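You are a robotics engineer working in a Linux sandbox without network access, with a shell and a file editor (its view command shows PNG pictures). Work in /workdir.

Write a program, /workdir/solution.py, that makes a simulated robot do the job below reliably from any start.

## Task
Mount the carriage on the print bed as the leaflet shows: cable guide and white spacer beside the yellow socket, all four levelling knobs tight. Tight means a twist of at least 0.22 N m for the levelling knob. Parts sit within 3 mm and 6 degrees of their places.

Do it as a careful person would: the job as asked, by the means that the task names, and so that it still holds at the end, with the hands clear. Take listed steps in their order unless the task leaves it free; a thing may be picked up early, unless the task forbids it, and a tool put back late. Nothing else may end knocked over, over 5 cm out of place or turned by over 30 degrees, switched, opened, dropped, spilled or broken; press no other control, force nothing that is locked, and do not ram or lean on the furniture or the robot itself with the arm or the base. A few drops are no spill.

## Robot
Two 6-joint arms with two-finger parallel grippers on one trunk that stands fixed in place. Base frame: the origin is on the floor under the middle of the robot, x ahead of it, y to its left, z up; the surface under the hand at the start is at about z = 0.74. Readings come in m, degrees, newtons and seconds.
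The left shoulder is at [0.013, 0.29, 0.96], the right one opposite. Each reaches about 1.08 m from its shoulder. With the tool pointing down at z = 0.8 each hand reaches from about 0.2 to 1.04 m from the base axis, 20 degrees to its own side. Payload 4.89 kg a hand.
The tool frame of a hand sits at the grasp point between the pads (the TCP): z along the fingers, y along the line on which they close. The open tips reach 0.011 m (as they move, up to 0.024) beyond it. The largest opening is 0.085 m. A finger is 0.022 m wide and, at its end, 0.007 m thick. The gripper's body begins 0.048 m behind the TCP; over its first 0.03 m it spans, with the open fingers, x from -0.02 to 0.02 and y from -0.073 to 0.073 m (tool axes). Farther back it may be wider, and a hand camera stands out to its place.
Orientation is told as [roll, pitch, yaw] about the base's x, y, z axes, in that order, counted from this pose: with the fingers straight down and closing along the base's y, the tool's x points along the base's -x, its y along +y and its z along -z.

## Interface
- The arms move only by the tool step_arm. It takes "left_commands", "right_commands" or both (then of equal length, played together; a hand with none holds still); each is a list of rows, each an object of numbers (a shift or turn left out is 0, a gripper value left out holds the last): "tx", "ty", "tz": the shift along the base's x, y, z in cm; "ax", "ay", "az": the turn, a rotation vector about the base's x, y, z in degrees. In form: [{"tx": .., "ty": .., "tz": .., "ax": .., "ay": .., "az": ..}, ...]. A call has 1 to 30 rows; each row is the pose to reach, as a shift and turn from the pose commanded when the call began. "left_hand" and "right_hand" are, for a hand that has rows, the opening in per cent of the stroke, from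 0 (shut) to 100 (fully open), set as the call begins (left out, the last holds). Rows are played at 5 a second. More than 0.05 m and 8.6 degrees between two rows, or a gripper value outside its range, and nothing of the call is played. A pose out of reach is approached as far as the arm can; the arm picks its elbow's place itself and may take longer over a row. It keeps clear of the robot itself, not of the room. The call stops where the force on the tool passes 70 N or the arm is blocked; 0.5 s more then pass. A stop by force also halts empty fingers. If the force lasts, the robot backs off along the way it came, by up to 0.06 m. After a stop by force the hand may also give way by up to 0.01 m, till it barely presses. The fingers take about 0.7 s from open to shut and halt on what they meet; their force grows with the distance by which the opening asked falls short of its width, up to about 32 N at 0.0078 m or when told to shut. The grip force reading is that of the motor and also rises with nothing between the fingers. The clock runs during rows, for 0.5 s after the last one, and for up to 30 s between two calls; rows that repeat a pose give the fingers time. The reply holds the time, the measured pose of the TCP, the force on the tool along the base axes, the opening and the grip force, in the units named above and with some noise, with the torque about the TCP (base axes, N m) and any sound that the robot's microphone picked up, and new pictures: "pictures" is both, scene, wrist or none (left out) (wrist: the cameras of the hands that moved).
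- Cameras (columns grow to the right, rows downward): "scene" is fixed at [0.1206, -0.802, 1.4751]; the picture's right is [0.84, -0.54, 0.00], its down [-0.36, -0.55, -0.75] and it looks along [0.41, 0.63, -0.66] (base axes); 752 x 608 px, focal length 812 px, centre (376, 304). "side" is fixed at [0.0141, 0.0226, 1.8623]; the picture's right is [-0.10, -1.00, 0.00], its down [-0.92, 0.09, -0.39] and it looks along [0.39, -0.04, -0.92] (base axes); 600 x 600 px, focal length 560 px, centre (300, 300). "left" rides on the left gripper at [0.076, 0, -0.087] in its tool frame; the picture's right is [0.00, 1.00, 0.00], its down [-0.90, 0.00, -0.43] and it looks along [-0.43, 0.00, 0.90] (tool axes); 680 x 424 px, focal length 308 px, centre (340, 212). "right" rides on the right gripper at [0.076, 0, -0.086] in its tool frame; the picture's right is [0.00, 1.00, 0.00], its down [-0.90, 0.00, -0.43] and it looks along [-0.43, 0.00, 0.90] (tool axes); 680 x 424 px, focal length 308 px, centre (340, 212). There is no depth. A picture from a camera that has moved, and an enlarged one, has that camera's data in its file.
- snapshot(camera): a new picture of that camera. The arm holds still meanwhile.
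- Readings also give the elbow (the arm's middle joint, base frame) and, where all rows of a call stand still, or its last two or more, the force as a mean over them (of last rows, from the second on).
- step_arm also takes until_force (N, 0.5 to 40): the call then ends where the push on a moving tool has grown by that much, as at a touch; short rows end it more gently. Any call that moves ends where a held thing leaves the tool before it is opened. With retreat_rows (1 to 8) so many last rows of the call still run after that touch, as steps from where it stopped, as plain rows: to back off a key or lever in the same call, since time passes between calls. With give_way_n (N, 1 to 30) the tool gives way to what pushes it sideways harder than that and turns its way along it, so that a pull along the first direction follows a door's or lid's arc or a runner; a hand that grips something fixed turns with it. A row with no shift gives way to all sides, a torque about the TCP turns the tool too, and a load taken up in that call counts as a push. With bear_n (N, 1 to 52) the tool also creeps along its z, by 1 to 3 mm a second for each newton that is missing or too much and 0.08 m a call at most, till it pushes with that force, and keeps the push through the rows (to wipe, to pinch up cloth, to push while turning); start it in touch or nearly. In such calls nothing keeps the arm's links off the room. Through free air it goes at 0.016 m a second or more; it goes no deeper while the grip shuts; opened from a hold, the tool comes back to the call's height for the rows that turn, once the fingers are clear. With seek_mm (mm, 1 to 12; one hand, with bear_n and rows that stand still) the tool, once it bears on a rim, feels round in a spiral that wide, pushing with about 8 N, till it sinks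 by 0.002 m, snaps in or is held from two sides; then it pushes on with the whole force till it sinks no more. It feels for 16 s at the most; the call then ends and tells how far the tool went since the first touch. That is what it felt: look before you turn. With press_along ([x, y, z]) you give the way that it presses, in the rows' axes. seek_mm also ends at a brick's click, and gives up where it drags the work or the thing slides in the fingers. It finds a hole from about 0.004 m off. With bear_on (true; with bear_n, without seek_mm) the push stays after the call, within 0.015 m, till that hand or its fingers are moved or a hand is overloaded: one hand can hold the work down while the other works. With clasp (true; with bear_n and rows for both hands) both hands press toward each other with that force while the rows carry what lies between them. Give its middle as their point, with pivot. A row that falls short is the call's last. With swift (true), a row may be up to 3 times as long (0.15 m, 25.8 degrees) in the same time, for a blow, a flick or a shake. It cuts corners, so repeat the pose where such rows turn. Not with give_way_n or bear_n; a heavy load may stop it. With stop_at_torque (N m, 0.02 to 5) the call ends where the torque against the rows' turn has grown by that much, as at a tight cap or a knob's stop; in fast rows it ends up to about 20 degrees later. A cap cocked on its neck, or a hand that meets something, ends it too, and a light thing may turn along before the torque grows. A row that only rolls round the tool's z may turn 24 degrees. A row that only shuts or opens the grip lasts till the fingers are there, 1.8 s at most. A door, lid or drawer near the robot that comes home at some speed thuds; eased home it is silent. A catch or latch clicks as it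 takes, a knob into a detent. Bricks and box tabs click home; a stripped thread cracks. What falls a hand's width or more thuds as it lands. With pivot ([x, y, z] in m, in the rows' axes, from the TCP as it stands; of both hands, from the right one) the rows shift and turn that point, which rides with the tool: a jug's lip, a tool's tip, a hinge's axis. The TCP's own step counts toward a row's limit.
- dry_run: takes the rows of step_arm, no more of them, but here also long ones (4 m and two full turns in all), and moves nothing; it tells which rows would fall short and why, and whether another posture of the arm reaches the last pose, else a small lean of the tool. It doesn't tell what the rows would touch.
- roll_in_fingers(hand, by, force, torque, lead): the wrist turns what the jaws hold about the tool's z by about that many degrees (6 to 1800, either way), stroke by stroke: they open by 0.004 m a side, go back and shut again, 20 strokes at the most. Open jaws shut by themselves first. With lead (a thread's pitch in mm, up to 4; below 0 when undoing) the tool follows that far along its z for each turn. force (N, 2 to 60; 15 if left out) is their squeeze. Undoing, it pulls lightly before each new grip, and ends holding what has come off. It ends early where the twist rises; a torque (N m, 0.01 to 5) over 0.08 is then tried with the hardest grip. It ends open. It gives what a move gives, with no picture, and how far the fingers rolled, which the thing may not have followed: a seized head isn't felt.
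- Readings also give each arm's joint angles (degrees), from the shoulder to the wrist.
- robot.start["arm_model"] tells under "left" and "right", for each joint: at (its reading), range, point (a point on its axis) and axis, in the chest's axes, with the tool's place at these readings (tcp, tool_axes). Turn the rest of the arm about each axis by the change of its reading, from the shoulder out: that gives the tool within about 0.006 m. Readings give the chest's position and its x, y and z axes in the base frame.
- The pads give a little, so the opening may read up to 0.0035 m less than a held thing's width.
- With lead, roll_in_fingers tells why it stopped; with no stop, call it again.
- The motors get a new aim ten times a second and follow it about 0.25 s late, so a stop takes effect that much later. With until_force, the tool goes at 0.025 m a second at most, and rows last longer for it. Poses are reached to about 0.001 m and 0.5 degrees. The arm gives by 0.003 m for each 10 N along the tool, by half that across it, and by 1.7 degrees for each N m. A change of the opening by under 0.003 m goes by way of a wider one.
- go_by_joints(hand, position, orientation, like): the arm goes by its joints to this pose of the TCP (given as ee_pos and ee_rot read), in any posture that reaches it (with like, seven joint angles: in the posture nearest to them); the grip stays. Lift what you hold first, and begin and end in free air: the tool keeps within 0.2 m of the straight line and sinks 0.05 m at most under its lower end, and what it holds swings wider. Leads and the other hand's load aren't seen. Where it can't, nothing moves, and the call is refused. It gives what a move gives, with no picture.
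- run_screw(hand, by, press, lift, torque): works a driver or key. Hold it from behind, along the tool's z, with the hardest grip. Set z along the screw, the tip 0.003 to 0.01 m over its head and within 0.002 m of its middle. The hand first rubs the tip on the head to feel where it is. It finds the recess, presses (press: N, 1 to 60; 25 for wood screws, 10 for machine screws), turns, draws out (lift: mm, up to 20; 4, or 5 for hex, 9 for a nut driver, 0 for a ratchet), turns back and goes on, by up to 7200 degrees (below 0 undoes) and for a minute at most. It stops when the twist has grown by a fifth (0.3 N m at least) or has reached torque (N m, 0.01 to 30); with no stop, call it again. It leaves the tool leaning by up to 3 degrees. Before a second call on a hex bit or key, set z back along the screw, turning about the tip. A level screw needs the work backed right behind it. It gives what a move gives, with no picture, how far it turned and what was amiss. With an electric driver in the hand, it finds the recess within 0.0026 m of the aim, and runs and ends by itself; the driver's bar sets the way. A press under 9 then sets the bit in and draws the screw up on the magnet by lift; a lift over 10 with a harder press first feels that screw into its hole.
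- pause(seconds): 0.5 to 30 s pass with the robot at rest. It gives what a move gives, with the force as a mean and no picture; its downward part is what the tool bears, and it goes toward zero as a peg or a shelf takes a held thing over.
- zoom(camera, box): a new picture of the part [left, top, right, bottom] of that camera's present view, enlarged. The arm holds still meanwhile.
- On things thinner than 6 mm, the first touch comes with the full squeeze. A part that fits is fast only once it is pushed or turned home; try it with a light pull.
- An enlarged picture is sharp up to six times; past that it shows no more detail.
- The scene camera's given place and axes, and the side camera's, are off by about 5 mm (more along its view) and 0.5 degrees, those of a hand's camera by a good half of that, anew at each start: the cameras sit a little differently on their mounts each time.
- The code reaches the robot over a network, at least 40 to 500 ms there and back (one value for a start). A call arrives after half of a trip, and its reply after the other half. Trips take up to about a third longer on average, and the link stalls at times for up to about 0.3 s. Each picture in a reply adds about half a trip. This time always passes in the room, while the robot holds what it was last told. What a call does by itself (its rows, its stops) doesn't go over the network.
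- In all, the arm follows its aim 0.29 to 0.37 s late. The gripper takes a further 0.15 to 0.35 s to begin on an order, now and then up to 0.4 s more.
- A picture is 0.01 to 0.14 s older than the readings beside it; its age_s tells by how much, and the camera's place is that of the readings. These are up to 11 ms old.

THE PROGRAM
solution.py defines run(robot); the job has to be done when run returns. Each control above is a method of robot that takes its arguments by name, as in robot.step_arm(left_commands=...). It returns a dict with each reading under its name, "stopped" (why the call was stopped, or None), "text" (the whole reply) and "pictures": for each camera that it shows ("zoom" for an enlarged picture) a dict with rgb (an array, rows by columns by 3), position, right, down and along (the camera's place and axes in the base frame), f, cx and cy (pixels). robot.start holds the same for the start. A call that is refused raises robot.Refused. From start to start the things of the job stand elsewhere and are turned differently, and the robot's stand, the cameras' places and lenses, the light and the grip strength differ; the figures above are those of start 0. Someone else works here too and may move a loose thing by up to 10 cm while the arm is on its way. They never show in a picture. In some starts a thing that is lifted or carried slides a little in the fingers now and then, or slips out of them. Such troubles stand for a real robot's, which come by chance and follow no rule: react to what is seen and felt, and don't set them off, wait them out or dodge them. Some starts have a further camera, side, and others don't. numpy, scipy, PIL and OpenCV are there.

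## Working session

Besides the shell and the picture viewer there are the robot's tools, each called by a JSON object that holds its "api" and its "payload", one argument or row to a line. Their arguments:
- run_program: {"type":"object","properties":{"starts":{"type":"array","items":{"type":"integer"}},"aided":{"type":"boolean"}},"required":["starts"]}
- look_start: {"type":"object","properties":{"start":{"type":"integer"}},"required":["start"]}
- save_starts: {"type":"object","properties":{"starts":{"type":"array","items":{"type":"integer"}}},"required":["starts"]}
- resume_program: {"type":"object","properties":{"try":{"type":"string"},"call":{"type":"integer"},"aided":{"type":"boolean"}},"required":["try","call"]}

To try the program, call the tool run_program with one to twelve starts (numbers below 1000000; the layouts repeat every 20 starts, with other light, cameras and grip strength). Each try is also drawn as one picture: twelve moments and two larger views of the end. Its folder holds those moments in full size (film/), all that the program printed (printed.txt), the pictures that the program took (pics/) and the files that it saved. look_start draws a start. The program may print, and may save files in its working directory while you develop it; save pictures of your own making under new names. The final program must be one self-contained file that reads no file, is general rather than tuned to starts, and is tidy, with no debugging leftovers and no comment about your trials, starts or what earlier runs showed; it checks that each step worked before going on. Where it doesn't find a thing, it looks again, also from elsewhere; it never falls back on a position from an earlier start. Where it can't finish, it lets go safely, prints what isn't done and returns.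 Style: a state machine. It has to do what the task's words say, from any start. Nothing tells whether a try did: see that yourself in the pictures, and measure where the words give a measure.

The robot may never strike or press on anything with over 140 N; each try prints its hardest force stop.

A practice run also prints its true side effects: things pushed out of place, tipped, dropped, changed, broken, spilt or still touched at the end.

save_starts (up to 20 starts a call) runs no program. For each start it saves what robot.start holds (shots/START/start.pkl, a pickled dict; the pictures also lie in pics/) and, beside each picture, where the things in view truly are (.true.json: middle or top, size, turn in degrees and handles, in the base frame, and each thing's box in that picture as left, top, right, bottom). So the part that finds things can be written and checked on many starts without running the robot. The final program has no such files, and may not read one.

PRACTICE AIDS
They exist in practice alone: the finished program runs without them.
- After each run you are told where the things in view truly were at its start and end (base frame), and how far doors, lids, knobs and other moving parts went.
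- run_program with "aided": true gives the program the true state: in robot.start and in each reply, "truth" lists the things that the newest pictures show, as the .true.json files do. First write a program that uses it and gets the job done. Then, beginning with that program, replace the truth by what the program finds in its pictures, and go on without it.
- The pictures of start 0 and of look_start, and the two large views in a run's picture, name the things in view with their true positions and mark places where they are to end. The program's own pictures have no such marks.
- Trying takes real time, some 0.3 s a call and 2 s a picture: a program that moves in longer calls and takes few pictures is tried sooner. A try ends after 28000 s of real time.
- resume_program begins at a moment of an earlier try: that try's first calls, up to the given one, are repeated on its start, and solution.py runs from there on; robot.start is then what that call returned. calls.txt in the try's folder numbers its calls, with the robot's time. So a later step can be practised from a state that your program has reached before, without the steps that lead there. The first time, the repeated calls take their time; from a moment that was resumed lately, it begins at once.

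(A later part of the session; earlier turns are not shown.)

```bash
        part, agreement = refine(view, expected, (0.7, 0.7, 2, 0, 0, 0 if step.kind.is_round else 4), others=others)
        miss = stance_of(inv(expected.frame) @ part.frame)
        log('in place', step, miss[:4], agreement)  #D
        return agreement > 0.15 and norm(miss[:3]) < 2.8 and abs(miss[3]) < 5

    def check(self):
        hand, step = self.hand, self.step
        for height in (55, 40):
            hand.go(hand.within_reach(raised(hand.stance, height)))
            if self.in_place(step, rest_height(step), hand.look(self.scene.seated(step).skin)):
                self.scene.done.append(step)
                return self.step_finished()
        raise Trouble(f"{step} is not in its place")

    def tighten(self):
        hand, scene, step = self.hand, self.scene, self.step
        scene.note_bed(hand.look())
        for sweep in sweeps(scene, hand, step):
            route = route_to(scene, hand, raised(sweep[0], THREAD_LENGTH + 20))
            if route and hand.reaches([*route, *sweep]):
                break
        else:
            raise Trouble("there is no room to turn the knob")
        log('sweep', sweep[0], sweep[-1][3])  #D
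        hand.go(*route, opening=KNOB_OPENING)
        hand.settle(route[-1], 0.7)
        hand.feel(raised(sweep[0], THREAD_LENGTH))
        self.screw_down(sweep[0][3], sweep[-1][3])
        hand.grip(KNOB_OPENING)
        hand.go(hand.within_reach(raised(hand.stance, 55)))
        scene.note_bed(hand.look())
        if not self.in_place(step, KNOB_SEAT, hand.look(scene.seated(step).skin)):
            raise Trouble(f"{step} has not gone down")
        self.tight.append(step)
        return self.step_finished()

    def screw_down(self, first_yaw, last_yaw):
        """Run the knob down with a light grip, then pull it tight with the hardest one."""
        hand, turned = self.hand, 0.0
        while turned < 1.5 * 360 * THREAD_LENGTH / THREAD_PITCH:
            start = hand.stance[3]
            snug = hand.twist(last_yaw - start, 35, lead=THREAD_PITCH, stop_at_torque=SNUG_TORQUE)
            turned += max(start - hand.stance[3], 45)
            log('stroke', turned, snug, hand.stance, hand.width, hand.reading('ft_force'), hand.reading('ft_torque'))  #D
            hand.twist(first_yaw - hand.stance[3], KNOB_OPENING)
            if snug and self.pull_tight():
                return
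        raise Trouble("the knob does not get tight")

    def pull_tight(self):
        """Tells whether the knob stood the full torque twice."""
        hand, stops = self.hand, 0
        for _ in range(3):
            start = hand.stance[3]
            hand.grip(0)
            stops += hand.twist(-45, 0, step=2.5, stop_at_torque=TIGHT_TORQUE)
            log('pull', start - hand.stance[3], stops, hand.width, hand.reading('grasp_force'), hand.reading('ft_force'), hand.reading('ft_torque'))  #D
            hand.grip(KNOB_OPENING)
            if stops == 2:
                return True
            hand.twist(start - hand.stance[3], KNOB_OPENING)
        return False

    def inspect(self):
        """A last look at the whole."""
        scene = self.scene
        for view in self.views_from(BED_VIEWS, scene.bed.place, apply(scene.bed.frame, 1.1 * LINE_POINTS)):
            scene.note_bed(view)
            doubtful = [step for step in STEPS if step.kind not in (THE_WHITE, THE_ORANGE)
                        and not self.in_place(step, step.seat[2], view)]
            if not doubtful:
                return State.WITHDRAW
        print("The last look did not confirm " + ", ".join(map(str, doubtful)))
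        return State.WITHDRAW

    def let_go(self):
        hand = self.hand
        if hand.load:
            hand.grip(0)
            self.set_down([self.origin])
        hand.go(lifted(self.scene, hand, hand.stance))

    def recover(self):
        """Empty the hand, forget where the loose things were and look at everything anew."""
        self.let_go()
        self.scene.loose = []
        return State.FIND_BED

    def withdraw(self):
        self.let_go()
        self.park()
        return State.END


def run(robot):
    Job(robot).run()
E
python - <<'E'
s=open('/workdir/src/b_vision.py').read()
s=s.replace('''    def edge_field(self, blur):
        """Edges in double-angle form: of length about one on a clear edge, whatever its contrast."""
        blur = round(blur, 1)
        if blur not in self.fields:
            image = cv2.GaussianBlur(np.log(self.rgb + 12), (0, 0), blur)
            gx, gy = (cv2.Sobel(image, -1, *order) * blur / 8 for order in ((1, 0), (0, 1)))
''','''    def edge_field(self, blur, tint=None):
        """Edges, of all colours or of one tint, in double-angle form: about one long whatever their contrast."""
        blur = round(blur, 1)
        if (blur, tint) not in self.fields:
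            image = np.log(self.rgb + 12)
            image = cv2.GaussianBlur(0.2 * tint(*np.moveaxis(image, 2, 0)) if tint else image, (0, 0), blur)
            gx, gy = (np.atleast_3d(cv2.Sobel(image, -1, *order)) * blur / 8 for order in ((1, 0), (0, 1)))
''').replace("self.fields[blur] = np.dstack","self.fields[blur, tint] = np.dstack").replace("return self.fields[blur]","return self.fields[blur, tint]")
s=s.replace("others=(), coarsest=2.0):","others=(), coarsest=2.0, tint=None):").replace("* pixels_per_mm))\n","* pixels_per_mm), tint)\n")
open('/workdir/src/b_vision.py','w').write(s)
s=open('/workdir/src/d_scene.py').read()
a=s.index("        if all(hand.may_reach(stance) for stance in along([*detour"); b=s.index("            log('route'")
s=s[:a]+'''        if (all(obstacles.gap(*hand.solids(stance)) > margin for stance in along(route, shift=15))
                and hand.reaches([*route, goal])):
'''+s[b:]
open('/workdir/src/d_scene.py','w').write(s)
E
cat >> dev/devlog.py <<'E'
_N = [0]
def keep(view, hand):
    import pickle
    _N[0] += 1
    log('PIC', _N[0], hand.side, hand.stance, hand.width)
    with open('views.pkl', 'ab') as f:
        pickle.dump(dict(n=_N[0], side=hand.side, mount=hand.stated_mount, error=hand.mount_error, width=hand.width, load=hand.load and (hand.load.kind.name, hand.load.frame)), f)
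E
cd dev; cat > t8.py <<'E'
from t3 import *
for s in map(int,sys.argv[1:]):
    V=views(s); sc=Scene(); bed,lf,_=leaf(s,V); sc.bed,sc.leaflet=bed,lf; t=time.time()
    print('=====',s,[stance_of(f)[:4] for f in tf(s,'fittings tray')])
    VV=[v for n,v in V if n in 'CD']; c=VV[0].hand[:2,3]
    sc.note_trays(VV,c,250)
    for v in VV[:1]: sc.note_parts(v,c,330); print('--',time.time()-t)
    for n,v in V:
        if 'spacer' in n or 'guide' in n: print(n); sc.note_parts(v,v.hand[:2,3],40); 
E
python t8.py 12 6 | cut -c1-200
```

```text
===== 12 [array([ 621., -187.,  740.,  -90.])]
trays [array([ 620.37, -187.56,  740.  ,    0.66])]
   trays [array([ 619.96, -188.24,  740.  ,    0.06])]
   seen levelling knob [ 550.27 -112.99  751.5 ] [0. 0.] [0.5]
   seen levelling knob [ 550.36 -183.38  751.5 ] [0. 0.] [0.52]
   seen levelling knob [ 625.42 -112.95  751.5 ] [0. 0.] [0.49]
   seen levelling knob [ 627.46 -208.33  751.5 ] [0. 0.] [0.52]
   seen cable guide [ 710.25 -272.62  751.5 ] [140.82   0.  ] [0.36 0.19]
   seen orange spacer [ 542.16 -243.52  753.  ] [0. 0.] [0.29 0.15 0.13 0.13 0.13 0.13 0.13 0.13 0.11 0.12 0.13 0.14 0.16]
   seen orange spacer [ 708.52 -155.09  753.  ] [0. 0.] [0.32 0.13 0.12 0.12 0.13 0.17 0.18 0.16 0.15 0.14 0.16 0.18 0.16]
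   seen orange spacer [ 770.22 -205.31  748.  ] [-0.37 90.  ] [0.29 0.42 0.41 0.2  0.24 0.25 0.37 0.39 0.38 0.25 0.3  0.16 0.41]
-- 5.6257874965667725
cable_guide
   trays [array([ 622.46, -189.01,  740.  ,   -0.13])]
   seen cable guide [ 710.95 -271.93  751.5 ] [141.14   0.  ] [0.43 0.18]
short_spacer
   trays [array([ 622.64, -190.57,  740.  ,   -0.2 ])]
   seen white spacer [ 682.48 -390.38  747.5 ] [0. 0.] [0.44]
tall_spacer
   trays [array([ 622.22, -189.51,  740.  ,   -0.12])]
   seen orange spacer [ 770.77 -205.09  748.  ] [-1.01 90.  ] [0.25 0.46 0.46 0.11 0.15 0.15 0.41 0.41 0.41 0.27 0.23 0.15 0.46]
tall_spacer
   trays [array([ 622.64, -190.62,  740.  ,    0.04])]
   seen orange spacer [ 709.45 -154.89  753.  ] [0. 0.] [0.49]
===== 6 [array([ 671., -237.,  740.,  -90.])]
trays [array([ 672.37, -237.18,  740.  ,    0.34])]
   trays [array([ 672.14, -238.95,  740.  ,    0.56])]
   seen levelling knob [ 576.96 -140.24  751.5 ] [0. 0.] [0.41]
   seen levelling knob [ 602.4  -233.74  751.5 ] [0. 0.] [0.51]
   seen levelling knob [ 635.31 -161.34  751.5 ] [0. 0.] [0.48]
   seen levelling knob [ 677.52 -233.78  751.5 ] [0. 0.] [0.49]
   seen cable guide [ 748.68 -347.67  751.5 ] [-77.49   0.  ] [0.22 0.34]
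   seen orange spacer [ 533.89 -320.39  749.  ] [0. 0.] [0.23 0.15 0.12 0.1  0.12 0.1  0.1  0.12 0.12 0.09 0.11 0.11 0.13]
   seen orange spacer [ 784.57 -251.56  753.  ] [0. 0.] [0.29 0.15 0.11 0.12 0.15 0.17 0.15 0.15 0.13 0.13 0.15 0.15 0.13]
   seen orange spacer [ 743.02 -179.14  753.  ] [0. 0.] [0.3  0.13 0.12 0.13 0.12 0.15 0.18 0.16 0.14 0.15 0.14 0.17 0.16]
   seen white spacer [ 583.88 -375.01  747.5 ] [0. 0.] [0.37]
-- 5.725963115692139
cable_guide
   trays [array([ 674.1 , -238.62,  740.  ,    0.01])]
   seen cable guide [ 747.47 -345.42  751.5 ] [-78.69   0.  ] [0.22 0.38]
short_spacer
   trays [array([ 672.11, -238.56,  740.  ,   -0.01])]
   seen white spacer [ 584.75 -372.3   747.5 ] [0. 0.] [0.35]
tall_spacer
   trays [array([ 674.74, -235.69,  740.  ,    0.11])]
   seen orange spacer [ 742.29 -178.69  753.  ] [0. 0.] [0.46]/workdir/src/d_scene.py:139: UserWarning: Gimbal lock detected. Setting third angle to zero since it is not possible to uniquely determine all angles.
  seen += filter(None, (self.identify(view, kind, frame) for frame, _ in matches))
```

```bash
cd /workdir && ls -la . src dev && wc -l src/*.py && cat src/a_geometry.py
```

```text
.:
total 64
drwxr-xr-x  8 agent agent  4096 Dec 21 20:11 .
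drwxr-xr-x 22 root  root   4096 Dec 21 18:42 ..
drwxr-xr-x  2 agent agent  4096 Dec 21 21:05 dev
drwxr-xr-x  2 agent agent  4096 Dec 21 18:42 pics
drwxr-xr-x 33 agent agent  4096 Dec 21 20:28 runs
drwxr-xr-x 22 agent agent  4096 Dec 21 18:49 shots
-rw-r--r--  1 agent agent 30940 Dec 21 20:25 solution.py
drwxr-xr-x  2 agent agent  4096 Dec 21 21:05 src
drwxr-xr-x  3 agent agent  4096 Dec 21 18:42 start0

dev:
total 104
drwxr-xr-x 2 agent agent  4096 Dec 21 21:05 .
drwxr-xr-x 8 agent agent  4096 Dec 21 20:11 ..
-rw-r--r-- 1 agent agent  1746 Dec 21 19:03 base.py
-rw-r--r-- 1 agent agent   534 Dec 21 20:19 build.py
-rw-r--r-- 1 agent agent  7714 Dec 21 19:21 core0.py
-rw-r--r-- 1 agent agent   982 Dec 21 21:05 devlog.py
-rw-r--r-- 1 agent agent 11400 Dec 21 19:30 exp007.py
-rw-r--r-- 1 agent agent  1342 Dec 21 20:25 exp012.py
-rw-r--r-- 1 agent agent  3530 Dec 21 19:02 fit1.py
-rw-r--r-- 1 agent agent   863 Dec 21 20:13 lay.py
-rw-r--r-- 1 agent agent  1534 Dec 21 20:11 lib.py
-rw-r--r-- 1 agent agent   550 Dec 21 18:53 mont.py
-rw-r--r-- 1 agent agent   775 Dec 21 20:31 survey.py
-rw-r--r-- 1 agent agent  1355 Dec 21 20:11 t1.py
-rw-r--r-- 1 agent agent  1204 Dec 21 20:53 t2.py
-rw-r--r-- 1 agent agent  1728 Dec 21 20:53 t3.py
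-rw-r--r-- 1 agent agent   935 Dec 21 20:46 t4.py
-rw-r--r-- 1 agent agent   266 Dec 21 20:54 t5.py
-rw-r--r-- 1 agent agent  2355 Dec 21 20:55 t6.py
-rw-r--r-- 1 agent agent   358 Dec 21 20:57 t7.py
-rw-r--r-- 1 agent agent   469 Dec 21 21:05 t8.py
-rw-r--r-- 1 agent agent   294 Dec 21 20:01 truth.py
-rw-r--r-- 1 agent agent  1581 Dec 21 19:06 util.py

src:
total 80
drwxr-xr-x 2 agent agent  4096 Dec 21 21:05 .
drwxr-xr-x 8 agent agent  4096 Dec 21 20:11 ..
-rw-r--r-- 1 agent agent 10262 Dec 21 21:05 a_geometry.py
-rw-r--r-- 1 agent agent 14711 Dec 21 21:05 b_vision.py
-rw-r--r-- 1 agent agent  7964 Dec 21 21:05 c_hand.py
-rw-r--r-- 1 agent agent 13410 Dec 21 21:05 d_scene.py
-rw-r--r-- 1 agent agent 18520 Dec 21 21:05 e_job.py
  271 src/a_geometry.py
  287 src/b_vision.py
  172 src/c_hand.py
  284 src/d_scene.py
  408 src/e_job.py
 1422 total
"""Mount the carriage on the print bed as the leaflet shows.

Lengths are in mm and angles in degrees; the robot's own units are met in Hand and View only.
A frame is a 4 x 4 matrix. A stance is [x, y, z, yaw, pitch, roll] of a hand's grasp point; its yaw
is not wrapped, so it also tells how the wrist is wound. At a stance with all angles zero the fingers
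point down, close along y, and the camera stands out toward -x.
"""
import heapq
from dataclasses import dataclass, replace
from enum import Enum, auto
from functools import lru_cache
from itertools import product
from typing import Callable

import cv2
import numpy as np
from numpy.linalg import inv, norm
from scipy.linalg import block_diag
from scipy.optimize import least_squares
from scipy.spatial.transform import Rotation


class Trouble(Exception):
    """Something did not go as planned."""


# ---------------------------------------------------------------- frames and solids

UP = np.array([0.0, 0.0, 1.0])


def frame_at(x=0.0, y=0.0, z=0.0, yaw=0.0, pitch=0.0, roll=0.0):
    frame = np.eye(4)
    frame[:3, :3] = Rotation.from_euler("ZYX", [yaw, pitch, roll], degrees=True).as_matrix()
    frame[:3, 3] = x, y, z
    return frame


def stance_of(frame):
    return np.r_[frame[:3, 3], Rotation.from_matrix(frame[:3, :3]).as_euler("ZYX", degrees=True)]


def yaw_of(frame):
    return np.degrees(np.arctan2(frame[1, 0], frame[0, 0]))


def tilt_of(frame):
    return np.degrees(np.arccos(np.clip(frame[2, 2], -1, 1)))


def apply(frame, points):
    return np.asarray(points, float) @ frame[:3, :3].T + frame[:3, 3]


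def nudged(frame, step):
    """The frame shifted by step[:3] and turned about its origin by the rotation vector step[3:]."""
    moved = frame.copy()
    moved[:3, :3] = Rotation.from_rotvec(step[3:], degrees=True).as_matrix() @ frame[:3, :3]
    moved[:3, 3] += step[:3]
    return moved


def shifted(stance, shift):
    return stance + np.r_[shift, 0, 0, 0]


def raised(stance, height):
    return shifted(stance, height * UP)


def wrap(angle, period=360.0):
    return (angle + period / 2) % period - period / 2


def heading(yaw):
    return np.array([np.cos(np.radians(yaw)), np.sin(np.radians(yaw)), 0.0])


@dataclass(frozen=True)
class Prism:
    """An upright box with rounded corners; with a wall, only a rim of that thickness."""
    x: float
    y: float
    half_x: float
    half_y: float
    low: float
    high: float
    radius: float = 0.5
    wall: float = 0.0

    def side_distance(self, points):
        dx = abs(points[..., 0] - self.x) - self.half_x + self.radius
        dy = abs(points[..., 1] - self.y) - self.half_y + self.radius
        return np.hypot(np.maximum(dx, 0), np.maximum(dy, 0)) + np.minimum(np.maximum(dx, dy), 0) - self.radius

    def distance(self, points):
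        side = self.side_distance(points)
        if self.wall:
            side = abs(side + self.wall / 2) - self.wall / 2
        up = np.maximum(self.low - points[..., 2], points[..., 2] - self.high)
        return np.hypot(np.maximum(side, 0), np.maximum(up, 0)) + np.minimum(np.maximum(side, up), 0)

    def outline(self, spacing):
        """Points round the outline at height zero, and their outward normals."""
        signs = [(1, 1), (-1, 1), (-1, -1), (1, -1)]
        corners = np.array([(self.x + a * (self.half_x - self.radius), self.y + b * (self.half_y - self.radius), 0)
                            for a, b in signs])
        centres, angles = [], []
        for quarter, (corner, following) in enumerate(zip(corners, np.roll(corners, -1, axis=0))):
            for share in evenly(max(1, round(np.pi / 2 * self.radius / spacing))):
                centres.append(corner)
                angles.append(90 * (quarter + share))
            for share in evenly(round(norm(following - corner) / spacing)):
                centres.append(corner + share * (following - corner))
                angles.append(90 * (quarter + 1))
        normals = np.array([heading(angle) for angle in angles])
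        return np.array(centres) + self.radius * normals, normals


def evenly(count):
    return (np.arange(count) + 0.5) / max(count, 1)


def disc(x, y, radius, low, high):
    return Prism(x, y, radius, radius, low, high, radius)


@dataclass(frozen=True)
class Shape:
    """Prisms with bevelled rims, and the upper mouths (x, y, z, radius) of the holes through them."""
    prisms: tuple
    holes: tuple = ()
    bevel: float = 0.0

    def distance(self, points):
        return np.min([prism.distance(points) for prism in self.prisms], axis=0)

    @property
    def height(self):
        return max(prism.high for prism in self.prisms)

    @property
    @lru_cache(maxsize=None)
    def skin(self):
        """Points all over the sides, closer together on small prisms."""
        points = []
        for prism in self.prisms:
            spacing = max(3.0, min(prism.half_x, prism.half_y) / 2)
            levels = np.linspace(prism.low, prism.high, 2 + int((prism.high - prism.low) / (4 * spacing)))
            points += [prism.outline(spacing)[0] + z * UP for z in levels]
        return np.vstack(points)

    @property
    def span(self):
        return norm(self.skin[:, :2], axis=1).max()

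    def edges(self, eye):
        """Points and directions along the rims, the holes and the contours as seen from the eye."""
        spacing = 0.6 + self.span / 60
        points, directions = [], []
        for prism in self.prisms:
            rim, normals = prism.outline(spacing)
            for z, inward in ((prism.low, 1), (prism.high, -1)):
                free = self.distance(rim + 0.5 * normals + (z + 0.5 * inward) * UP) > 0
                points.append((rim + z * UP + self.bevel * (inward * UP - normals))[free])
                directions.append(np.cross(UP, normals[free]))
            facing = np.sum((eye - rim) * normals, axis=1) > 0
            levels = prism.low + (prism.high - prism.low) * evenly(round((prism.high - prism.low) / spacing))
            for i in np.flatnonzero(facing != np.roll(facing, 1)):
                points.append((rim[i] + rim[i - 1]) / 2 + levels[:, None] * UP)
                directions.append(np.tile(UP, (len(levels), 1)))
        for x, y, z, radius in self.holes:
            rim, normals = disc(x, y, radius, z, z).outline(0.6)
            points.append(rim + z * UP)
            directions.append(np.cross(UP, normals))
        return np.vstack(points), np.vstack(directions)


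@dataclass(eq=False)
class Thing:
    shape: Shape
    frame: np.ndarray

    @property
    def place(self):
        return self.frame[:3, 3]

    @property
    def middle(self):
        return apply(self.frame, UP * self.shape.height / 2)

    @property
    def skin(self):
        return apply(self.frame, self.shape.skin)

    def distance(self, points):
        return self.shape.distance(apply(inv(self.frame), points))

    def at(self, frame):
        return replace(self, frame=frame)


class Obstacles:
    def __init__(self, things):
        self.things = things
        self.skin = np.vstack([thing.skin for thing in things])

    def gap(self, *movers):
        """The least distance from any of the movers to any obstacle."""
        skin = np.vstack([mover.skin for mover in movers])
        return min(*(mover.distance(self.skin).min() for mover in movers),
                   *(thing.distance(skin).min() for thing in self.things))


def hidden(points, eye, things):
    """Which points do the things hide from the eye?"""
    rays = (eye - points) / norm(eye - points, axis=1, keepdims=True)
    steps = np.r_[np.geomspace(0.5, 8, 7), np.arange(11, 90, 3)]
    sights = points[:, None] + steps[:, None] * rays[:, None]
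    depths = [thing.distance(sights).min(axis=1) + 1.2 * thing.shape.bevel for thing in things]
    return np.min(depths, axis=0) < -0.15


# ---------------------------------------------------------------- the things of the job

TABLE_GUESS = 740.0
BED_THICKNESS = 7.0
TRAY_FLOOR = 4.0
LINE_HALF, LINE_HEIGHT = 105.37, 0.8      # the white line printed round the bed
STUD_TOP = 35.7
STUDS = ((-80, 80), (80, 80), (80, -80), (-80, -80))      # the first is beside the socket
SOCKET = Prism(-49, 102, 9, 6, 0, 8)
CARRIAGE_SEAT, KNOB_SEAT = 18.0, 22.0
THREAD_PITCH, THREAD_LENGTH = 0.8, 4.8
WHEELS = tuple(product((-30, 30), (-45, 45)))
LEAFLET_HALF, LEAFLET_SLOPE = 210.0, 63.0

BED = Shape((Prism(0, 0, 110, 110, -BED_THICKNESS, 0), SOCKET, *(disc(x, y, 2.5, 0, STUD_TOP) for x, y in STUDS)))
TABLE = Shape((Prism(700, 0, 600, 900, -100, 0),))
TRAY = Shape((Prism(0, 0, 125, 125, 0, 12, radius=14, wall=4.5), Prism(0, 0, 122, 122, 0, TRAY_FLOOR, 11)), bevel=0.8)
# With a margin all round; its x runs up the slope.
LEAFLET = Shape((Prism(152, 0, 155, LEAFLET_HALF + 9, -6, 9), Prism(200, 0, 100, LEAFLET_HALF + 9, -150, 0)))
GUIDE = Shape((Prism(0, 0.5, 12, 11.5, 0, 3, 2.5), Prism(0, 23, 12, 11, 0, 3),
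               Prism(-8.5, 24, 3.5, 10, 0, 15, 1), Prism(8.5, 24, 3.5, 10, 0, 15, 1)), ((0, 0, 3, 2.9),))
WHITE_SPACER = Shape((disc(0, 0, 7.9, 0, 15),), ((0, 0, 15, 3.1),), 0.15)
ORANGE_SPACER = Shape((disc(0, 0, 7.9, 0, 18),), ((0, 0, 18, 3.1),), 0.15)
KNOB = Shape((disc(0, 0, 19.7, 3.8, 15), disc(0, 0, 9, 0, 3.8)), ((0, 0, 15, 3.4),))
CARRIAGE = Shape((Prism(0, -80, 93, 13, 0, 4, 6), Prism(0, 80, 93, 13, 0, 4, 6), Prism(0, 0, 44, 67, 0, 4),
                  Prism(0, 0, 10, 21, 4, 22, 1), *(disc(x, y, 12, 7, 13) for x, y in WHEELS)),
                 tuple((x, y, 4, 3.1) for x, y in STUDS))

FINGER_HALF = 11.0


def finger_length(opening):
    """How far the tips reach beyond the grasp point."""
    return float(np.interp(opening, [17, 30, 47, 65, 85], [24.2, 23.5, 21.2, 17.2, 10.8]))


@lru_cache(maxsize=None)
def fingers(opening):
    inner, tip = opening / 2, -finger_length(opening)
    return Shape(tuple(prism for side in (-1, 1) for prism in (
        Prism(0, side * (inner + 3.5), FINGER_HALF, 3.5, tip, tip + 38),
        Prism(0, side * (inner + 12), 9, 4.5, tip + 16, tip + 38),
        Prism(0, side * (inner + 17), 19.5, 15, tip + 38, 60))))


# Palm, gripper body, camera and wrist.
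HAND_BODY = Shape((Prism(0, 0, 20, 70, 48, 90, 10), disc(0, 0, 45, 66, 160),
                   Prism(-72, 0, 34, 25, 72, 135, 5), disc(0, 0, 62, 160, 300)))
```

```bash
cd /workdir && cat src/b_vision.py
```

```text
# ---------------------------------------------------------------- pictures

def camera_frame(picture):
    frame = np.eye(4)
    frame[:3, :3] = np.column_stack([picture[axis] for axis in ("right", "down", "along")])
    frame[:3, 3] = 1000 * np.asarray(picture["position"])
    return frame


class View:
    """A hand camera's picture, with the hand's frame at that moment."""

    def __init__(self, picture, stated_mount, mount_error, opening):
        self.rgb = np.asarray(picture["rgb"], np.float32)
        self.focal, self.centre = picture["f"], np.array([picture["cx"], picture["cy"]])
        self.stated = camera_frame(picture)
        self.hand = self.stated @ inv(stated_mount)
        self.fingers = Thing(fingers(round(opening)), self.hand)
        self.fields = {}
        self.remount(mount_error)

    def remount(self, mount_error):
        self.camera = self.stated @ nudged(np.eye(4), mount_error)
        self.eye = self.camera[:3, 3]

    def project(self, points):
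        seen = (points - self.eye) @ self.camera[:3, :3]
        return seen[..., :2] / np.maximum(seen[..., 2:], 1.0) * self.focal + self.centre

    def shows(self, points):
        pixels = self.project(points)
        return np.all((pixels > 2) & (pixels < np.array(self.rgb.shape[1::-1]) - 2), axis=-1)

    def tinted(self, tint, behind=()):
        """The tint of each pixel; NaN on the hand and on the things given."""
        image = tint(*np.moveaxis(np.log(cv2.GaussianBlur(self.rgb, (0, 0), 0.7) + 8), 2, 0))
        covered = np.zeros(image.shape, np.uint8)
        for thing in (self.fingers, Thing(Shape(HAND_BODY.prisms[:1]), self.hand), *behind):
            for prism in thing.shape.prisms:
                pixels = self.project(apply(thing.frame, Shape((prism,)).skin))
                cv2.fillConvexPoly(covered, cv2.convexHull(np.clip(pixels, -3e4, 3e4).astype(np.int32)), 1)
        return np.where(cv2.dilate(covered, np.ones((7, 7), np.uint8)), np.float32("nan"), image)

    def edge_field(self, blur, tint=None):
        """Edges, of all colours or of one tint, in double-angle form: about one long whatever their contrast."""
        blur = round(blur, 1)
        if (blur, tint) not in self.fields:
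            image = np.log(self.rgb + 12)
            image = cv2.GaussianBlur(0.2 * tint(*np.moveaxis(image, 2, 0)) if tint else image, (0, 0), blur)
            gx, gy = (np.atleast_3d(cv2.Sobel(image, -1, *order)) * blur / 8 for order in ((1, 0), (0, 1)))
            xx, yy, xy = (gx * gx).sum(2), (gy * gy).sum(2), (gx * gy).sum(2)
            level = 3.7 * cv2.GaussianBlur(xx + yy, (0, 0), 2.5 * blur) + 0.05 ** 2
            self.fields[blur, tint] = np.dstack([(xx - yy) / level, 2 * xy / level]).astype(np.float32)
        return self.fields[blur, tint]


def read(image, pixels, outside=np.nan):
    """The image's values at a two-dimensional array of pixel positions."""
    return cv2.remap(image, (pixels - 0.5).astype(np.float32), None, cv2.INTER_LINEAR, borderValue=(outside,) * 4)


# ---------------------------------------------------------------- finding things by their colours

@dataclass(frozen=True, eq=False)
class Pattern:
    """Pairs of points, of which the first has more of the tint than the second."""
    tint: Callable
    pairs: np.ndarray
    yaws: tuple
    cell: float
    enough: float


def pairs_across(prism, inside, outside, spacing):
    """Pairs over a prism's outline; inside and outside each give a distance from it and a height."""
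    rim, normals = prism.outline(spacing)
    return np.stack([rim - inside[0] * normals + inside[1] * UP, rim + outside[0] * normals + outside[1] * UP], axis=1)


def leaflet_pairs():
    front = [((7, y, 14), (-8, y, 0)) for y in np.linspace(-200, 200, 20)]
    rise = np.tan(np.radians(LEAFLET_SLOPE))
    ends = [((z / rise, side * (LEAFLET_HALF - 5), z), (z / rise, side * (LEAFLET_HALF + 9), z))
            for side in (-1, 1) for z in (14, 28, 42, 56)]
    return np.array(front + ends)


def carriage_pairs():
    pairs = [pairs_across(Prism(0, 0, 10, 21, 0, 0), (4, 22), (12, 4), 14)]
    for x, y in WHEELS:
        ring = disc(x, y, 9, 0, 0)
        pairs += [pairs_across(ring, (0, 13), (-5.5, 13), 14), pairs_across(ring, (0, 13), (8, 4), 14)]
    bars = [((x, y * 55, 4), (x, y * 80, 4)) for x in (-85, -65, 65, 85) for y in (-1, 1)]
    return np.vstack([*pairs, bars])


def dark(red, green, blue):
    return -green / 0.5


def warm(red, green, blue):
    return np.maximum(red - np.maximum(green, np.percentile(green, 75) - 0.8), 0.2) / 0.35


def bluish(red, green, blue):
    return np.clip((blue - red - 0.35) / 0.4, 0, 1)


def pale(red, green, blue):
    white = np.minimum(red, blue)
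    return np.maximum(white, np.percentile(white, 75)) / 0.35


def not_wood(red, green, blue):
    return (blue - red) / 0.2


BED_PATTERN = Pattern(dark, pairs_across(BED.prisms[0], (11, 0), (7, -3), 22), tuple(range(0, 90, 3)), 3, 0.8)
TRAY_PATTERN = Pattern(not_wood, pairs_across(TRAY.prisms[0], (4, 11), (6, 6), 22), tuple(range(0, 90, 2)), 2.5, 0.7)
LEAFLET_PATTERN = Pattern(not_wood, leaflet_pairs(), tuple(range(-40, 41, 2)), 4, 0.75)
CARRIAGE_PATTERN = Pattern(dark, carriage_pairs(), tuple(range(0, 180, 3)), 3, 0.6)
GUIDE_PATTERN = Pattern(bluish, pairs_across(Prism(0, 0, 12, 22.5, 0, 0, 5), (4, 3), (7, 6), 7), tuple(range(0, 180, 10)), 2, 0.65)
WHITE_PATTERN = Pattern(pale, pairs_across(WHITE_SPACER.prisms[0], (2.5, 15), (11, 8), 4), (0,), 1, 0.72)
ORANGE_PATTERN = Pattern(warm, pairs_across(ORANGE_SPACER.prisms[0], (2.5, 13), (11, 9), 4), (0,), 1, 0.7)
KNOB_PATTERN = Pattern(warm, pairs_across(KNOB.prisms[0], (4, 15), (8, 12), 8), (0,), 2, 0.7)


def search(view, pattern, centre, half, behind=()):
    """Frames at the centre's height where the pattern matches, each with its score, the best first."""
    image = view.tinted(pattern.tint, behind)
    radius = norm(pattern.pairs[..., :2], axis=-1).max()
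    cells, pad = int(half / pattern.cell), int(radius / pattern.cell) + 1
    line = np.arange(-cells - pad, cells + pad + 1) * pattern.cell
    grid = np.stack([*np.meshgrid(line, line, indexing="ij"), np.zeros((len(line),) * 2)], axis=-1) + centre
    planes = {z: read(image, view.project(grid + z * UP)) for z in np.unique(pattern.pairs[..., 2])}
    size = 2 * cells + 1
    scores = np.zeros((len(pattern.yaws), size, size), np.float32)
    for score, yaw in zip(scores, pattern.yaws):
        corners = np.rint(apply(frame_at(yaw=yaw), pattern.pairs)[..., :2] / pattern.cell).astype(int) + pad
        for corner, heights in zip(corners, pattern.pairs[..., 2]):
            more, less = (planes[z][i:i + size, j:j + size] for (i, j), z in zip(corner, heights))
            score += np.fmin(np.fmax(more - less, 0), 1) / len(pattern.pairs)
    found = []
    best = scores.max(axis=0)
    grid = grid[pad:-pad, pad:-pad]
    while best.max() >= pattern.enough and len(found) < 12:
        peak = np.unravel_index(best.argmax(), best.shape)
        near = norm(grid - grid[peak], axis=-1) < radius
        weights = np.maximum(scores[:, near] - (best[peak] - 0.1), 0)
        yaws = np.array(pattern.yaws, float)
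        close = abs(yaws - yaws[scores[(..., *peak)].argmax()]) < 25
        weights[~close] = 0
        place = np.average(grid[near], axis=0, weights=weights.sum(axis=0))
        found.append((frame_at(*place, np.average(yaws, weights=weights.sum(axis=1))), float(best[peak])))
        best[near] = 0
    return found


# ---------------------------------------------------------------- measuring things by their edges

def refine(view, thing, spread, axes=np.eye(3), others=(), coarsest=2.0, tint=None):
    """Slide a thing's edges onto those in the picture; gives the thing and how well they agree, 0 to 1.

    spread: how far it may be off, in shifts along and turns about the axes; zero holds that fixed.
    """
    spread = np.asarray(spread, float)
    basis = (block_diag(axes, axes) * spread)[:, spread > 0]
    count = basis.shape[1]
    moves = np.array(list(product((0, -1, 1), repeat=count)))
    offset, agreement = np.zeros(count), 0.0
    pixels_per_mm = view.focal / norm(thing.middle - view.eye)
    for step in coarsest / 2 ** np.arange(round(np.log2(coarsest * 8)) + 1):
        frame = nudged(thing.frame, basis @ offset)
        own, directions = thing.shape.edges(apply(inv(frame), view.eye))
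        points = apply(frame, own)
        visible = view.shows(points) & ~hidden(points, view.eye, [thing.at(frame), view.fingers, *others])
        if visible.sum() < 25:
            return thing, 0.0
        own, directions = own[visible], directions[visible]
        field = view.edge_field(max(1.0, 0.7 * max(step, 0.25) * pixels_per_mm), tint)
        for _ in range(5):
            frame = nudged(thing.frame, basis @ offset)
            pixels = view.project(apply(frame, own))
            along = view.project(apply(frame, own + 0.1 * directions)) - pixels
            angle = np.arctan2(along[:, 0], -along[:, 1])
            slopes = np.stack([view.project(apply(nudged(frame, 0.01 * column), own)) - pixels
                               for column in basis.T], axis=-1) / 0.01
            across = np.cos(angle)[:, None] * slopes[:, 0] + np.sin(angle)[:, None] * slopes[:, 1]
            stiffness = across.T @ across / len(own) / (step * pixels_per_mm) ** 2 + 2 * np.eye(count)
            values, vectors = np.linalg.eigh(stiffness)
            trials = moves @ (0.7 * vectors / np.sqrt(values)).T
            seen = read(field, pixels + np.einsum("pij,tj->tpi", slopes, trials), 0.0)
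            scores = np.minimum(seen[..., 0] * np.cos(2 * angle) + seen[..., 1] * np.sin(2 * angle), 1).mean(axis=1)
            best = np.argmax(scores - 0.01 * np.sum((offset + trials) ** 2, axis=1))
            offset, agreement = offset + trials[best], float(scores[best])
            if best == 0:
                break
    return thing.at(nudged(thing.frame, basis @ offset)), agreement


# ---------------------------------------------------------------- measuring the bed by its white line

LINE_NORMALS = np.repeat([heading(90 * side) for side in range(4)], 60, axis=0)
LINE_POINTS = (LINE_HALF * LINE_NORMALS + LINE_HEIGHT * UP
               + np.tile(np.linspace(-97, 97, 60), 4)[:, None] * np.cross(UP, LINE_NORMALS))


def firmness(index):
    """How many of these points of the line fix the bed in its less well fixed direction."""
    return int(np.count_nonzero(LINE_NORMALS[index, :2].round(), axis=0).min())


def trace_line(view, bed, span, others=()):
    """Which points of the line are seen within the span of where they should be, and at which pixels."""
    points, normals = apply(bed, LINE_POINTS), LINE_NORMALS @ bed[:3, :3].T
    reach = round(10 * span)
    offsets = np.arange(-reach - 70, reach + 26) / 10
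    red = cv2.GaussianBlur(view.rgb[..., 0], (0, 0), 0.7)
    profiles = read(red, view.project(points[:, None] + offsets[:, None] * normals[:, None]))
    windows = np.lib.stride_tricks.sliding_window_view(profiles, 96, axis=1)
    # The line has 2 to 7 mm of dark inside it and a dark gap outside; the bed's bright edge has not.
    flanks = np.maximum(windows[..., :50].max(axis=-1), windows[..., 90:93].min(axis=-1))
    contrast = np.nan_to_num(windows[..., 70] - flanks, nan=-1)
    best = (np.arange(len(points)), contrast.argmax(axis=1))
    good = (contrast[best] > np.fmax(10, 0.4 * flanks[best])) & (best[1] > 1) & (best[1] < 2 * reach - 1)
    good &= ~hidden(points, view.eye, [view.fingers, *others])
    core = np.nan_to_num(windows[best][:, 55:86])
    weights = np.maximum(core - (core.max(axis=1) + np.nan_to_num(flanks[best]))[:, None] / 2, 0) + 1e-6
    offset = offsets[best[1] + 70] + weights @ np.arange(-15, 16) / 10 / weights.sum(axis=1)
    return np.flatnonzero(good), view.project(points + offset[:, None] * normals)[good]


def line_misses(view, bed, traced):
    """How far, in mm as seen, the traced points lie beside the line."""
    index, pixels = traced
    points = apply(bed, LINE_POINTS[index])
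    expected = view.project(points)
    along = view.project(apply(bed, LINE_POINTS[index] + np.cross(UP, LINE_NORMALS[index]))) - expected
    miss = pixels - expected
    across = (miss[:, 0] * along[:, 1] - miss[:, 1] * along[:, 0]) / norm(along, axis=1)
    return across * norm(points - view.eye, axis=1) / view.focal


def fit_bed(view, bed, others=(), spans=(8, 3, 1.5), sink=0.0):
    """The bed's frame, and how firmly the picture fixes it."""
    spread = np.array([10, 10, sink, 0, 0, 5.0])
    step = np.zeros(6)
    for span in spans:
        traced = trace_line(view, nudged(bed, step * spread), span, others)
        step = least_squares(lambda s: np.r_[line_misses(view, nudged(bed, s * spread), traced), 0.2 * s], step,
                             loss="soft_l1" if span > 4 else "cauchy", f_scale=0.3).x
    bed = nudged(bed, step * spread)
    return bed, firmness(traced[0][abs(line_misses(view, bed, traced)) < 0.4])


def calibrate(views, bed):
    """The bed's frame and the camera's mount error that explain all views, or None if they disagree."""
    traces = [trace_line(view, fit_bed(view, bed, spans=(15, 6, 4), sink=10)[0], 3) for view in views]

    def frame(values):
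        return nudged(bed, np.r_[values[:3], 0, 0, values[3]])

    def misses(values):
        for view in views:
            view.remount(values[4:])
        return [line_misses(view, frame(values), traced) for view, traced in zip(views, traces)]

    values = np.zeros(10)
    for loss, scale in (("soft_l1", 0.7), ("cauchy", 0.2)):
        values = least_squares(lambda v: np.concatenate([*misses(v), 0.02 * v]), values, loss=loss, f_scale=scale).x
        misses(values)
        traces = [trace_line(view, frame(values), 2) for view in views]
    agreeing = sum(np.sum(abs(miss) < 0.3) >= 50 for miss in misses(values))
    log('calib', stance_of(frame(values)), values[4:], [int(np.sum(abs(m) < 0.3)) for m in misses(values)])  #D
    return (frame(values), values[4:]) if agreeing >= len(views) - 1 else None


def turned_to_socket(view, bed):
    """The bed's frame turned by quarters till the yellow socket is in its place, or None if that is not seen."""
    patch = np.array([[(SOCKET.x + x, SOCKET.y + y, SOCKET.high) for x in (-5, 0, 5)] for y in (-3, 0)])
    image = view.tinted(lambda red, green, blue: (red + green) / 2 - blue)
    frames = [bed @ frame_at(yaw=90 * quarter) for quarter in range(4)]
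    yellow = [np.nan_to_num(read(image, view.project(apply(frame, patch)))).mean() for frame in frames]
    log('socket', np.array(yellow))  #D
    return frames[int(np.argmax(yellow))] if max(yellow) > max(0.5, sorted(yellow)[-2] + 0.3) else None
```

```bash
cd /workdir && cat src/c_hand.py
```

```text
# ---------------------------------------------------------------- the arms

WRIST_BACK, WRIST_LINK, ARM_OFFSET, ARM_LENGTH = 242.5, 100.0, 133.0, 808.0
WRIST_PLAY = 160.0
FULL_OPENING = 85.5
STILL = np.zeros(6)


def between(start, end, shift=40.0, turn=8.0):
    """Stances from after the start up to the end, in steps no longer than those given."""
    change = end - start
    count = int(np.ceil(max(norm(change[:3]) / shift, norm(change[3:]) / turn, 1e-6)))
    return list(start + change * np.arange(1, count + 1)[:, None] / count)


def along(route, **steps):
    return [stance for start, end in zip(route, route[1:]) for stance in between(start, end, **steps)]


def bare_hand(frame, opening):
    return [Thing(fingers(round(opening)), frame), Thing(HAND_BODY, frame)]


class Hand:
    """One arm with its gripper, its camera and its load, which is kept in the hand's frame."""

    def __init__(self, robot, side):
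        self.robot, self.side = robot, side
        self.outward = 1 if side == "left" else -1
        start = robot.start
        self.shoulder = 1000 * (np.array(start["arm_model"][side]["point"][0]) @ np.array(start["chest axes"])
                                + start["chest position"])
        self.note(start)
        self.lens = start["pictures"][side]
        self.picture_size = np.array(np.shape(self.lens["rgb"])[1::-1])
        self.stated_mount = inv(self.frame) @ camera_frame(self.lens)
        self.mount_error, self.calibrated = np.zeros(6), False
        self.load = None

    def note(self, reply):
        self.reply = reply
        roll, pitch, yaw = self.reading("ee_rot")
        joints = self.reading("joint angles")
        wound = joints[0] - joints[-1]
        self.stance = np.r_[1000 * self.reading("ee_pos"), wound + wrap(yaw - wound), pitch, roll]
        self.frame = frame_at(*self.stance)
        self.width = 1000 * float(self.reading("width"))
        trace(self)  #D

    def reading(self, name):
        return np.asarray(self.reply[f"{self.side}_{name}"], float)

    def pan(self, stance):
        """The heading of the arm's plane, and how far out in it and how high the wrist is."""
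        x, y, z = apply(frame_at(*stance), WRIST_BACK * UP) - self.shoulder
        out = np.sqrt(max(x * x + y * y - ARM_OFFSET ** 2, 0))
        return np.degrees(np.arctan2(y, x) + self.outward * np.arctan2(ARM_OFFSET, out)), out, z

    def may_reach(self, stance):
        pan, out, up = self.pan(stance)
        return (out > np.interp(up, [50, 140], [250, 185]) and np.hypot(out - WRIST_LINK, up) < ARM_LENGTH
                and abs(stance[3] - pan) < WRIST_PLAY)

    def stance_for(self, frame):
        """The stance for a frame, with the wrist wound as little as possible."""
        stance = stance_of(frame)
        pan = self.pan(stance)[0]
        stance[3] = pan + wrap(stance[3] - pan)
        return stance

    def within_reach(self, stance):
        """The stance, moved toward or away from the shoulder as far as is needed."""
        outward = np.r_[(stance[:3] - self.shoulder)[:2], 0]
        stances = [shifted(stance, outward * share) for share in sorted(np.linspace(-0.4, 0.4, 41), key=abs)]
        return next(filter(self.may_reach, stances), stance)

    @property
    def carried(self):
        return self.load.at(self.frame @ self.load.frame)

    def solids(self, stance):
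        """The hand as it is now, with its load, at another stance."""
        frame = frame_at(*stance)
        return bare_hand(frame, self.width) + ([self.load.at(frame @ self.load.frame)] if self.load else [])

    def steps_to(self, stances):
        """Shift and rotation vector from the present stance to each of those given."""
        turns = [Rotation.from_matrix((frame_at(*stance) @ inv(self.frame))[:3, :3]) for stance in stances]
        return [np.r_[stance[:3] - self.stance[:3], turn.as_rotvec(degrees=True)] for stance, turn in zip(stances, turns)]

    def commands(self, steps):
        rows = [dict(zip(("tx", "ty", "tz", "ax", "ay", "az"), map(float, (*step[:3] / 10, *step[3:])))) for step in steps]
        return {f"{self.side}_commands": rows}

    def reaches(self, route):
        """Ask the robot whether the arm can pass through these stances."""
        text = self.robot.dry_run(**self.commands(self.steps_to(along([self.stance, *route], shift=400, turn=90))))["text"]
        log('dry', route[-1], text[-300:]) if "fall short" in text else None  #D
        return "fall short" not in text

    def play(self, steps, opening=None, **options):
        """Play rows; tells whether the call was stopped."""
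        if opening is not None:
            options[f"{self.side}_hand"] = 100 * min(opening / FULL_OPENING, 1.0)
        self.note(self.robot.step_arm(**self.commands(steps), **options))
        if self.load and self.width < 6:
            self.load = None
            raise Trouble("the part slipped out of the fingers")
        return bool(self.reply["stopped"])

    def go(self, *route, opening=None):
        """Move through free air."""
        stances = along([self.stance, *route]) + [route[-1]] * 2
        for first in range(0, len(stances), 20):
            if self.play(self.steps_to(stances[first:first + 20]), opening):
                raise Trouble(f"the {self.side} hand was stopped on its way")
        if norm((self.stance - route[-1])[:3]) > 8:
            raise Trouble(f"the {self.side} hand fell short of its aim")

    def settle(self, stance, tolerance, points=(-25 * UP,)):
        """Correct the stance till these points of the hand's frame stand within the tolerance, seen from above."""
        for _ in range(7):
            self.go(stance)
            miss = norm((apply(self.frame, points) - apply(frame_at(*stance), points))[:, :2], axis=1).max()
            if miss < tolerance:
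                break
        log('settle', _ + 1, miss)  #D

    def feel(self, stance, force=4.0):
        """Move slowly toward a stance, and stop at a touch."""
        step = max(3.0, norm((stance - self.stance)[:3]) / 28)
        self.play(self.steps_to(between(self.stance, stance, step) + [stance]), until_force=force)

    def seek(self):
        """Press the load down and feel round for the stud."""
        self.play([STILL] * 3, bear_n=8, seek_mm=3, press_along=[0, 0, -1])

    def twist(self, angle, opening, step=24.0, lead=0.0, **options):
        """Set the fingers, give them time, and turn about the upright; tells whether that was stopped."""
        end = np.array([0, 0, lead * angle / 360, 0, 0, angle])
        return self.play([STILL] * 5 + between(STILL, end, turn=step), opening, **options)

    def grip(self, opening):
        self.play([STILL], opening)

    def release(self, opening):
        self.load = None
        self.grip(opening)

    def pixels(self, stance, points):
        seen = apply(inv(frame_at(*stance) @ self.stated_mount), points)
        return seen[:, :2] / np.maximum(seen[:, 2:], 1.0) * self.lens["f"] + (self.lens["cx"], self.lens["cy"])

    def would_see(self, stance, points, things):
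        pixels = self.pixels(stance, points)
        eye = (frame_at(*stance) @ self.stated_mount)[:3, 3]
        return np.all((pixels > 15) & (pixels < self.picture_size - 15), axis=1) & ~hidden(points, eye, things)

    def look(self, points=None):
        """A picture; with points, one enlarged to hold just those."""
        if points is None:
            picture = self.robot.snapshot(camera=self.side)["pictures"][self.side]
        else:
            pixels = self.pixels(self.stance, points)
            low = np.clip(pixels.min(axis=0) - 25, 0, self.picture_size - 40)
            high = np.clip(pixels.max(axis=0) + 25, low + 40, self.picture_size)
            picture = self.robot.zoom(camera=self.side, box=[int(edge) for edge in (*low, *high)])["pictures"]["zoom"]
        view = View(picture, self.stated_mount, self.mount_error, self.width)
        keep(view, self)  #D
        return view
```

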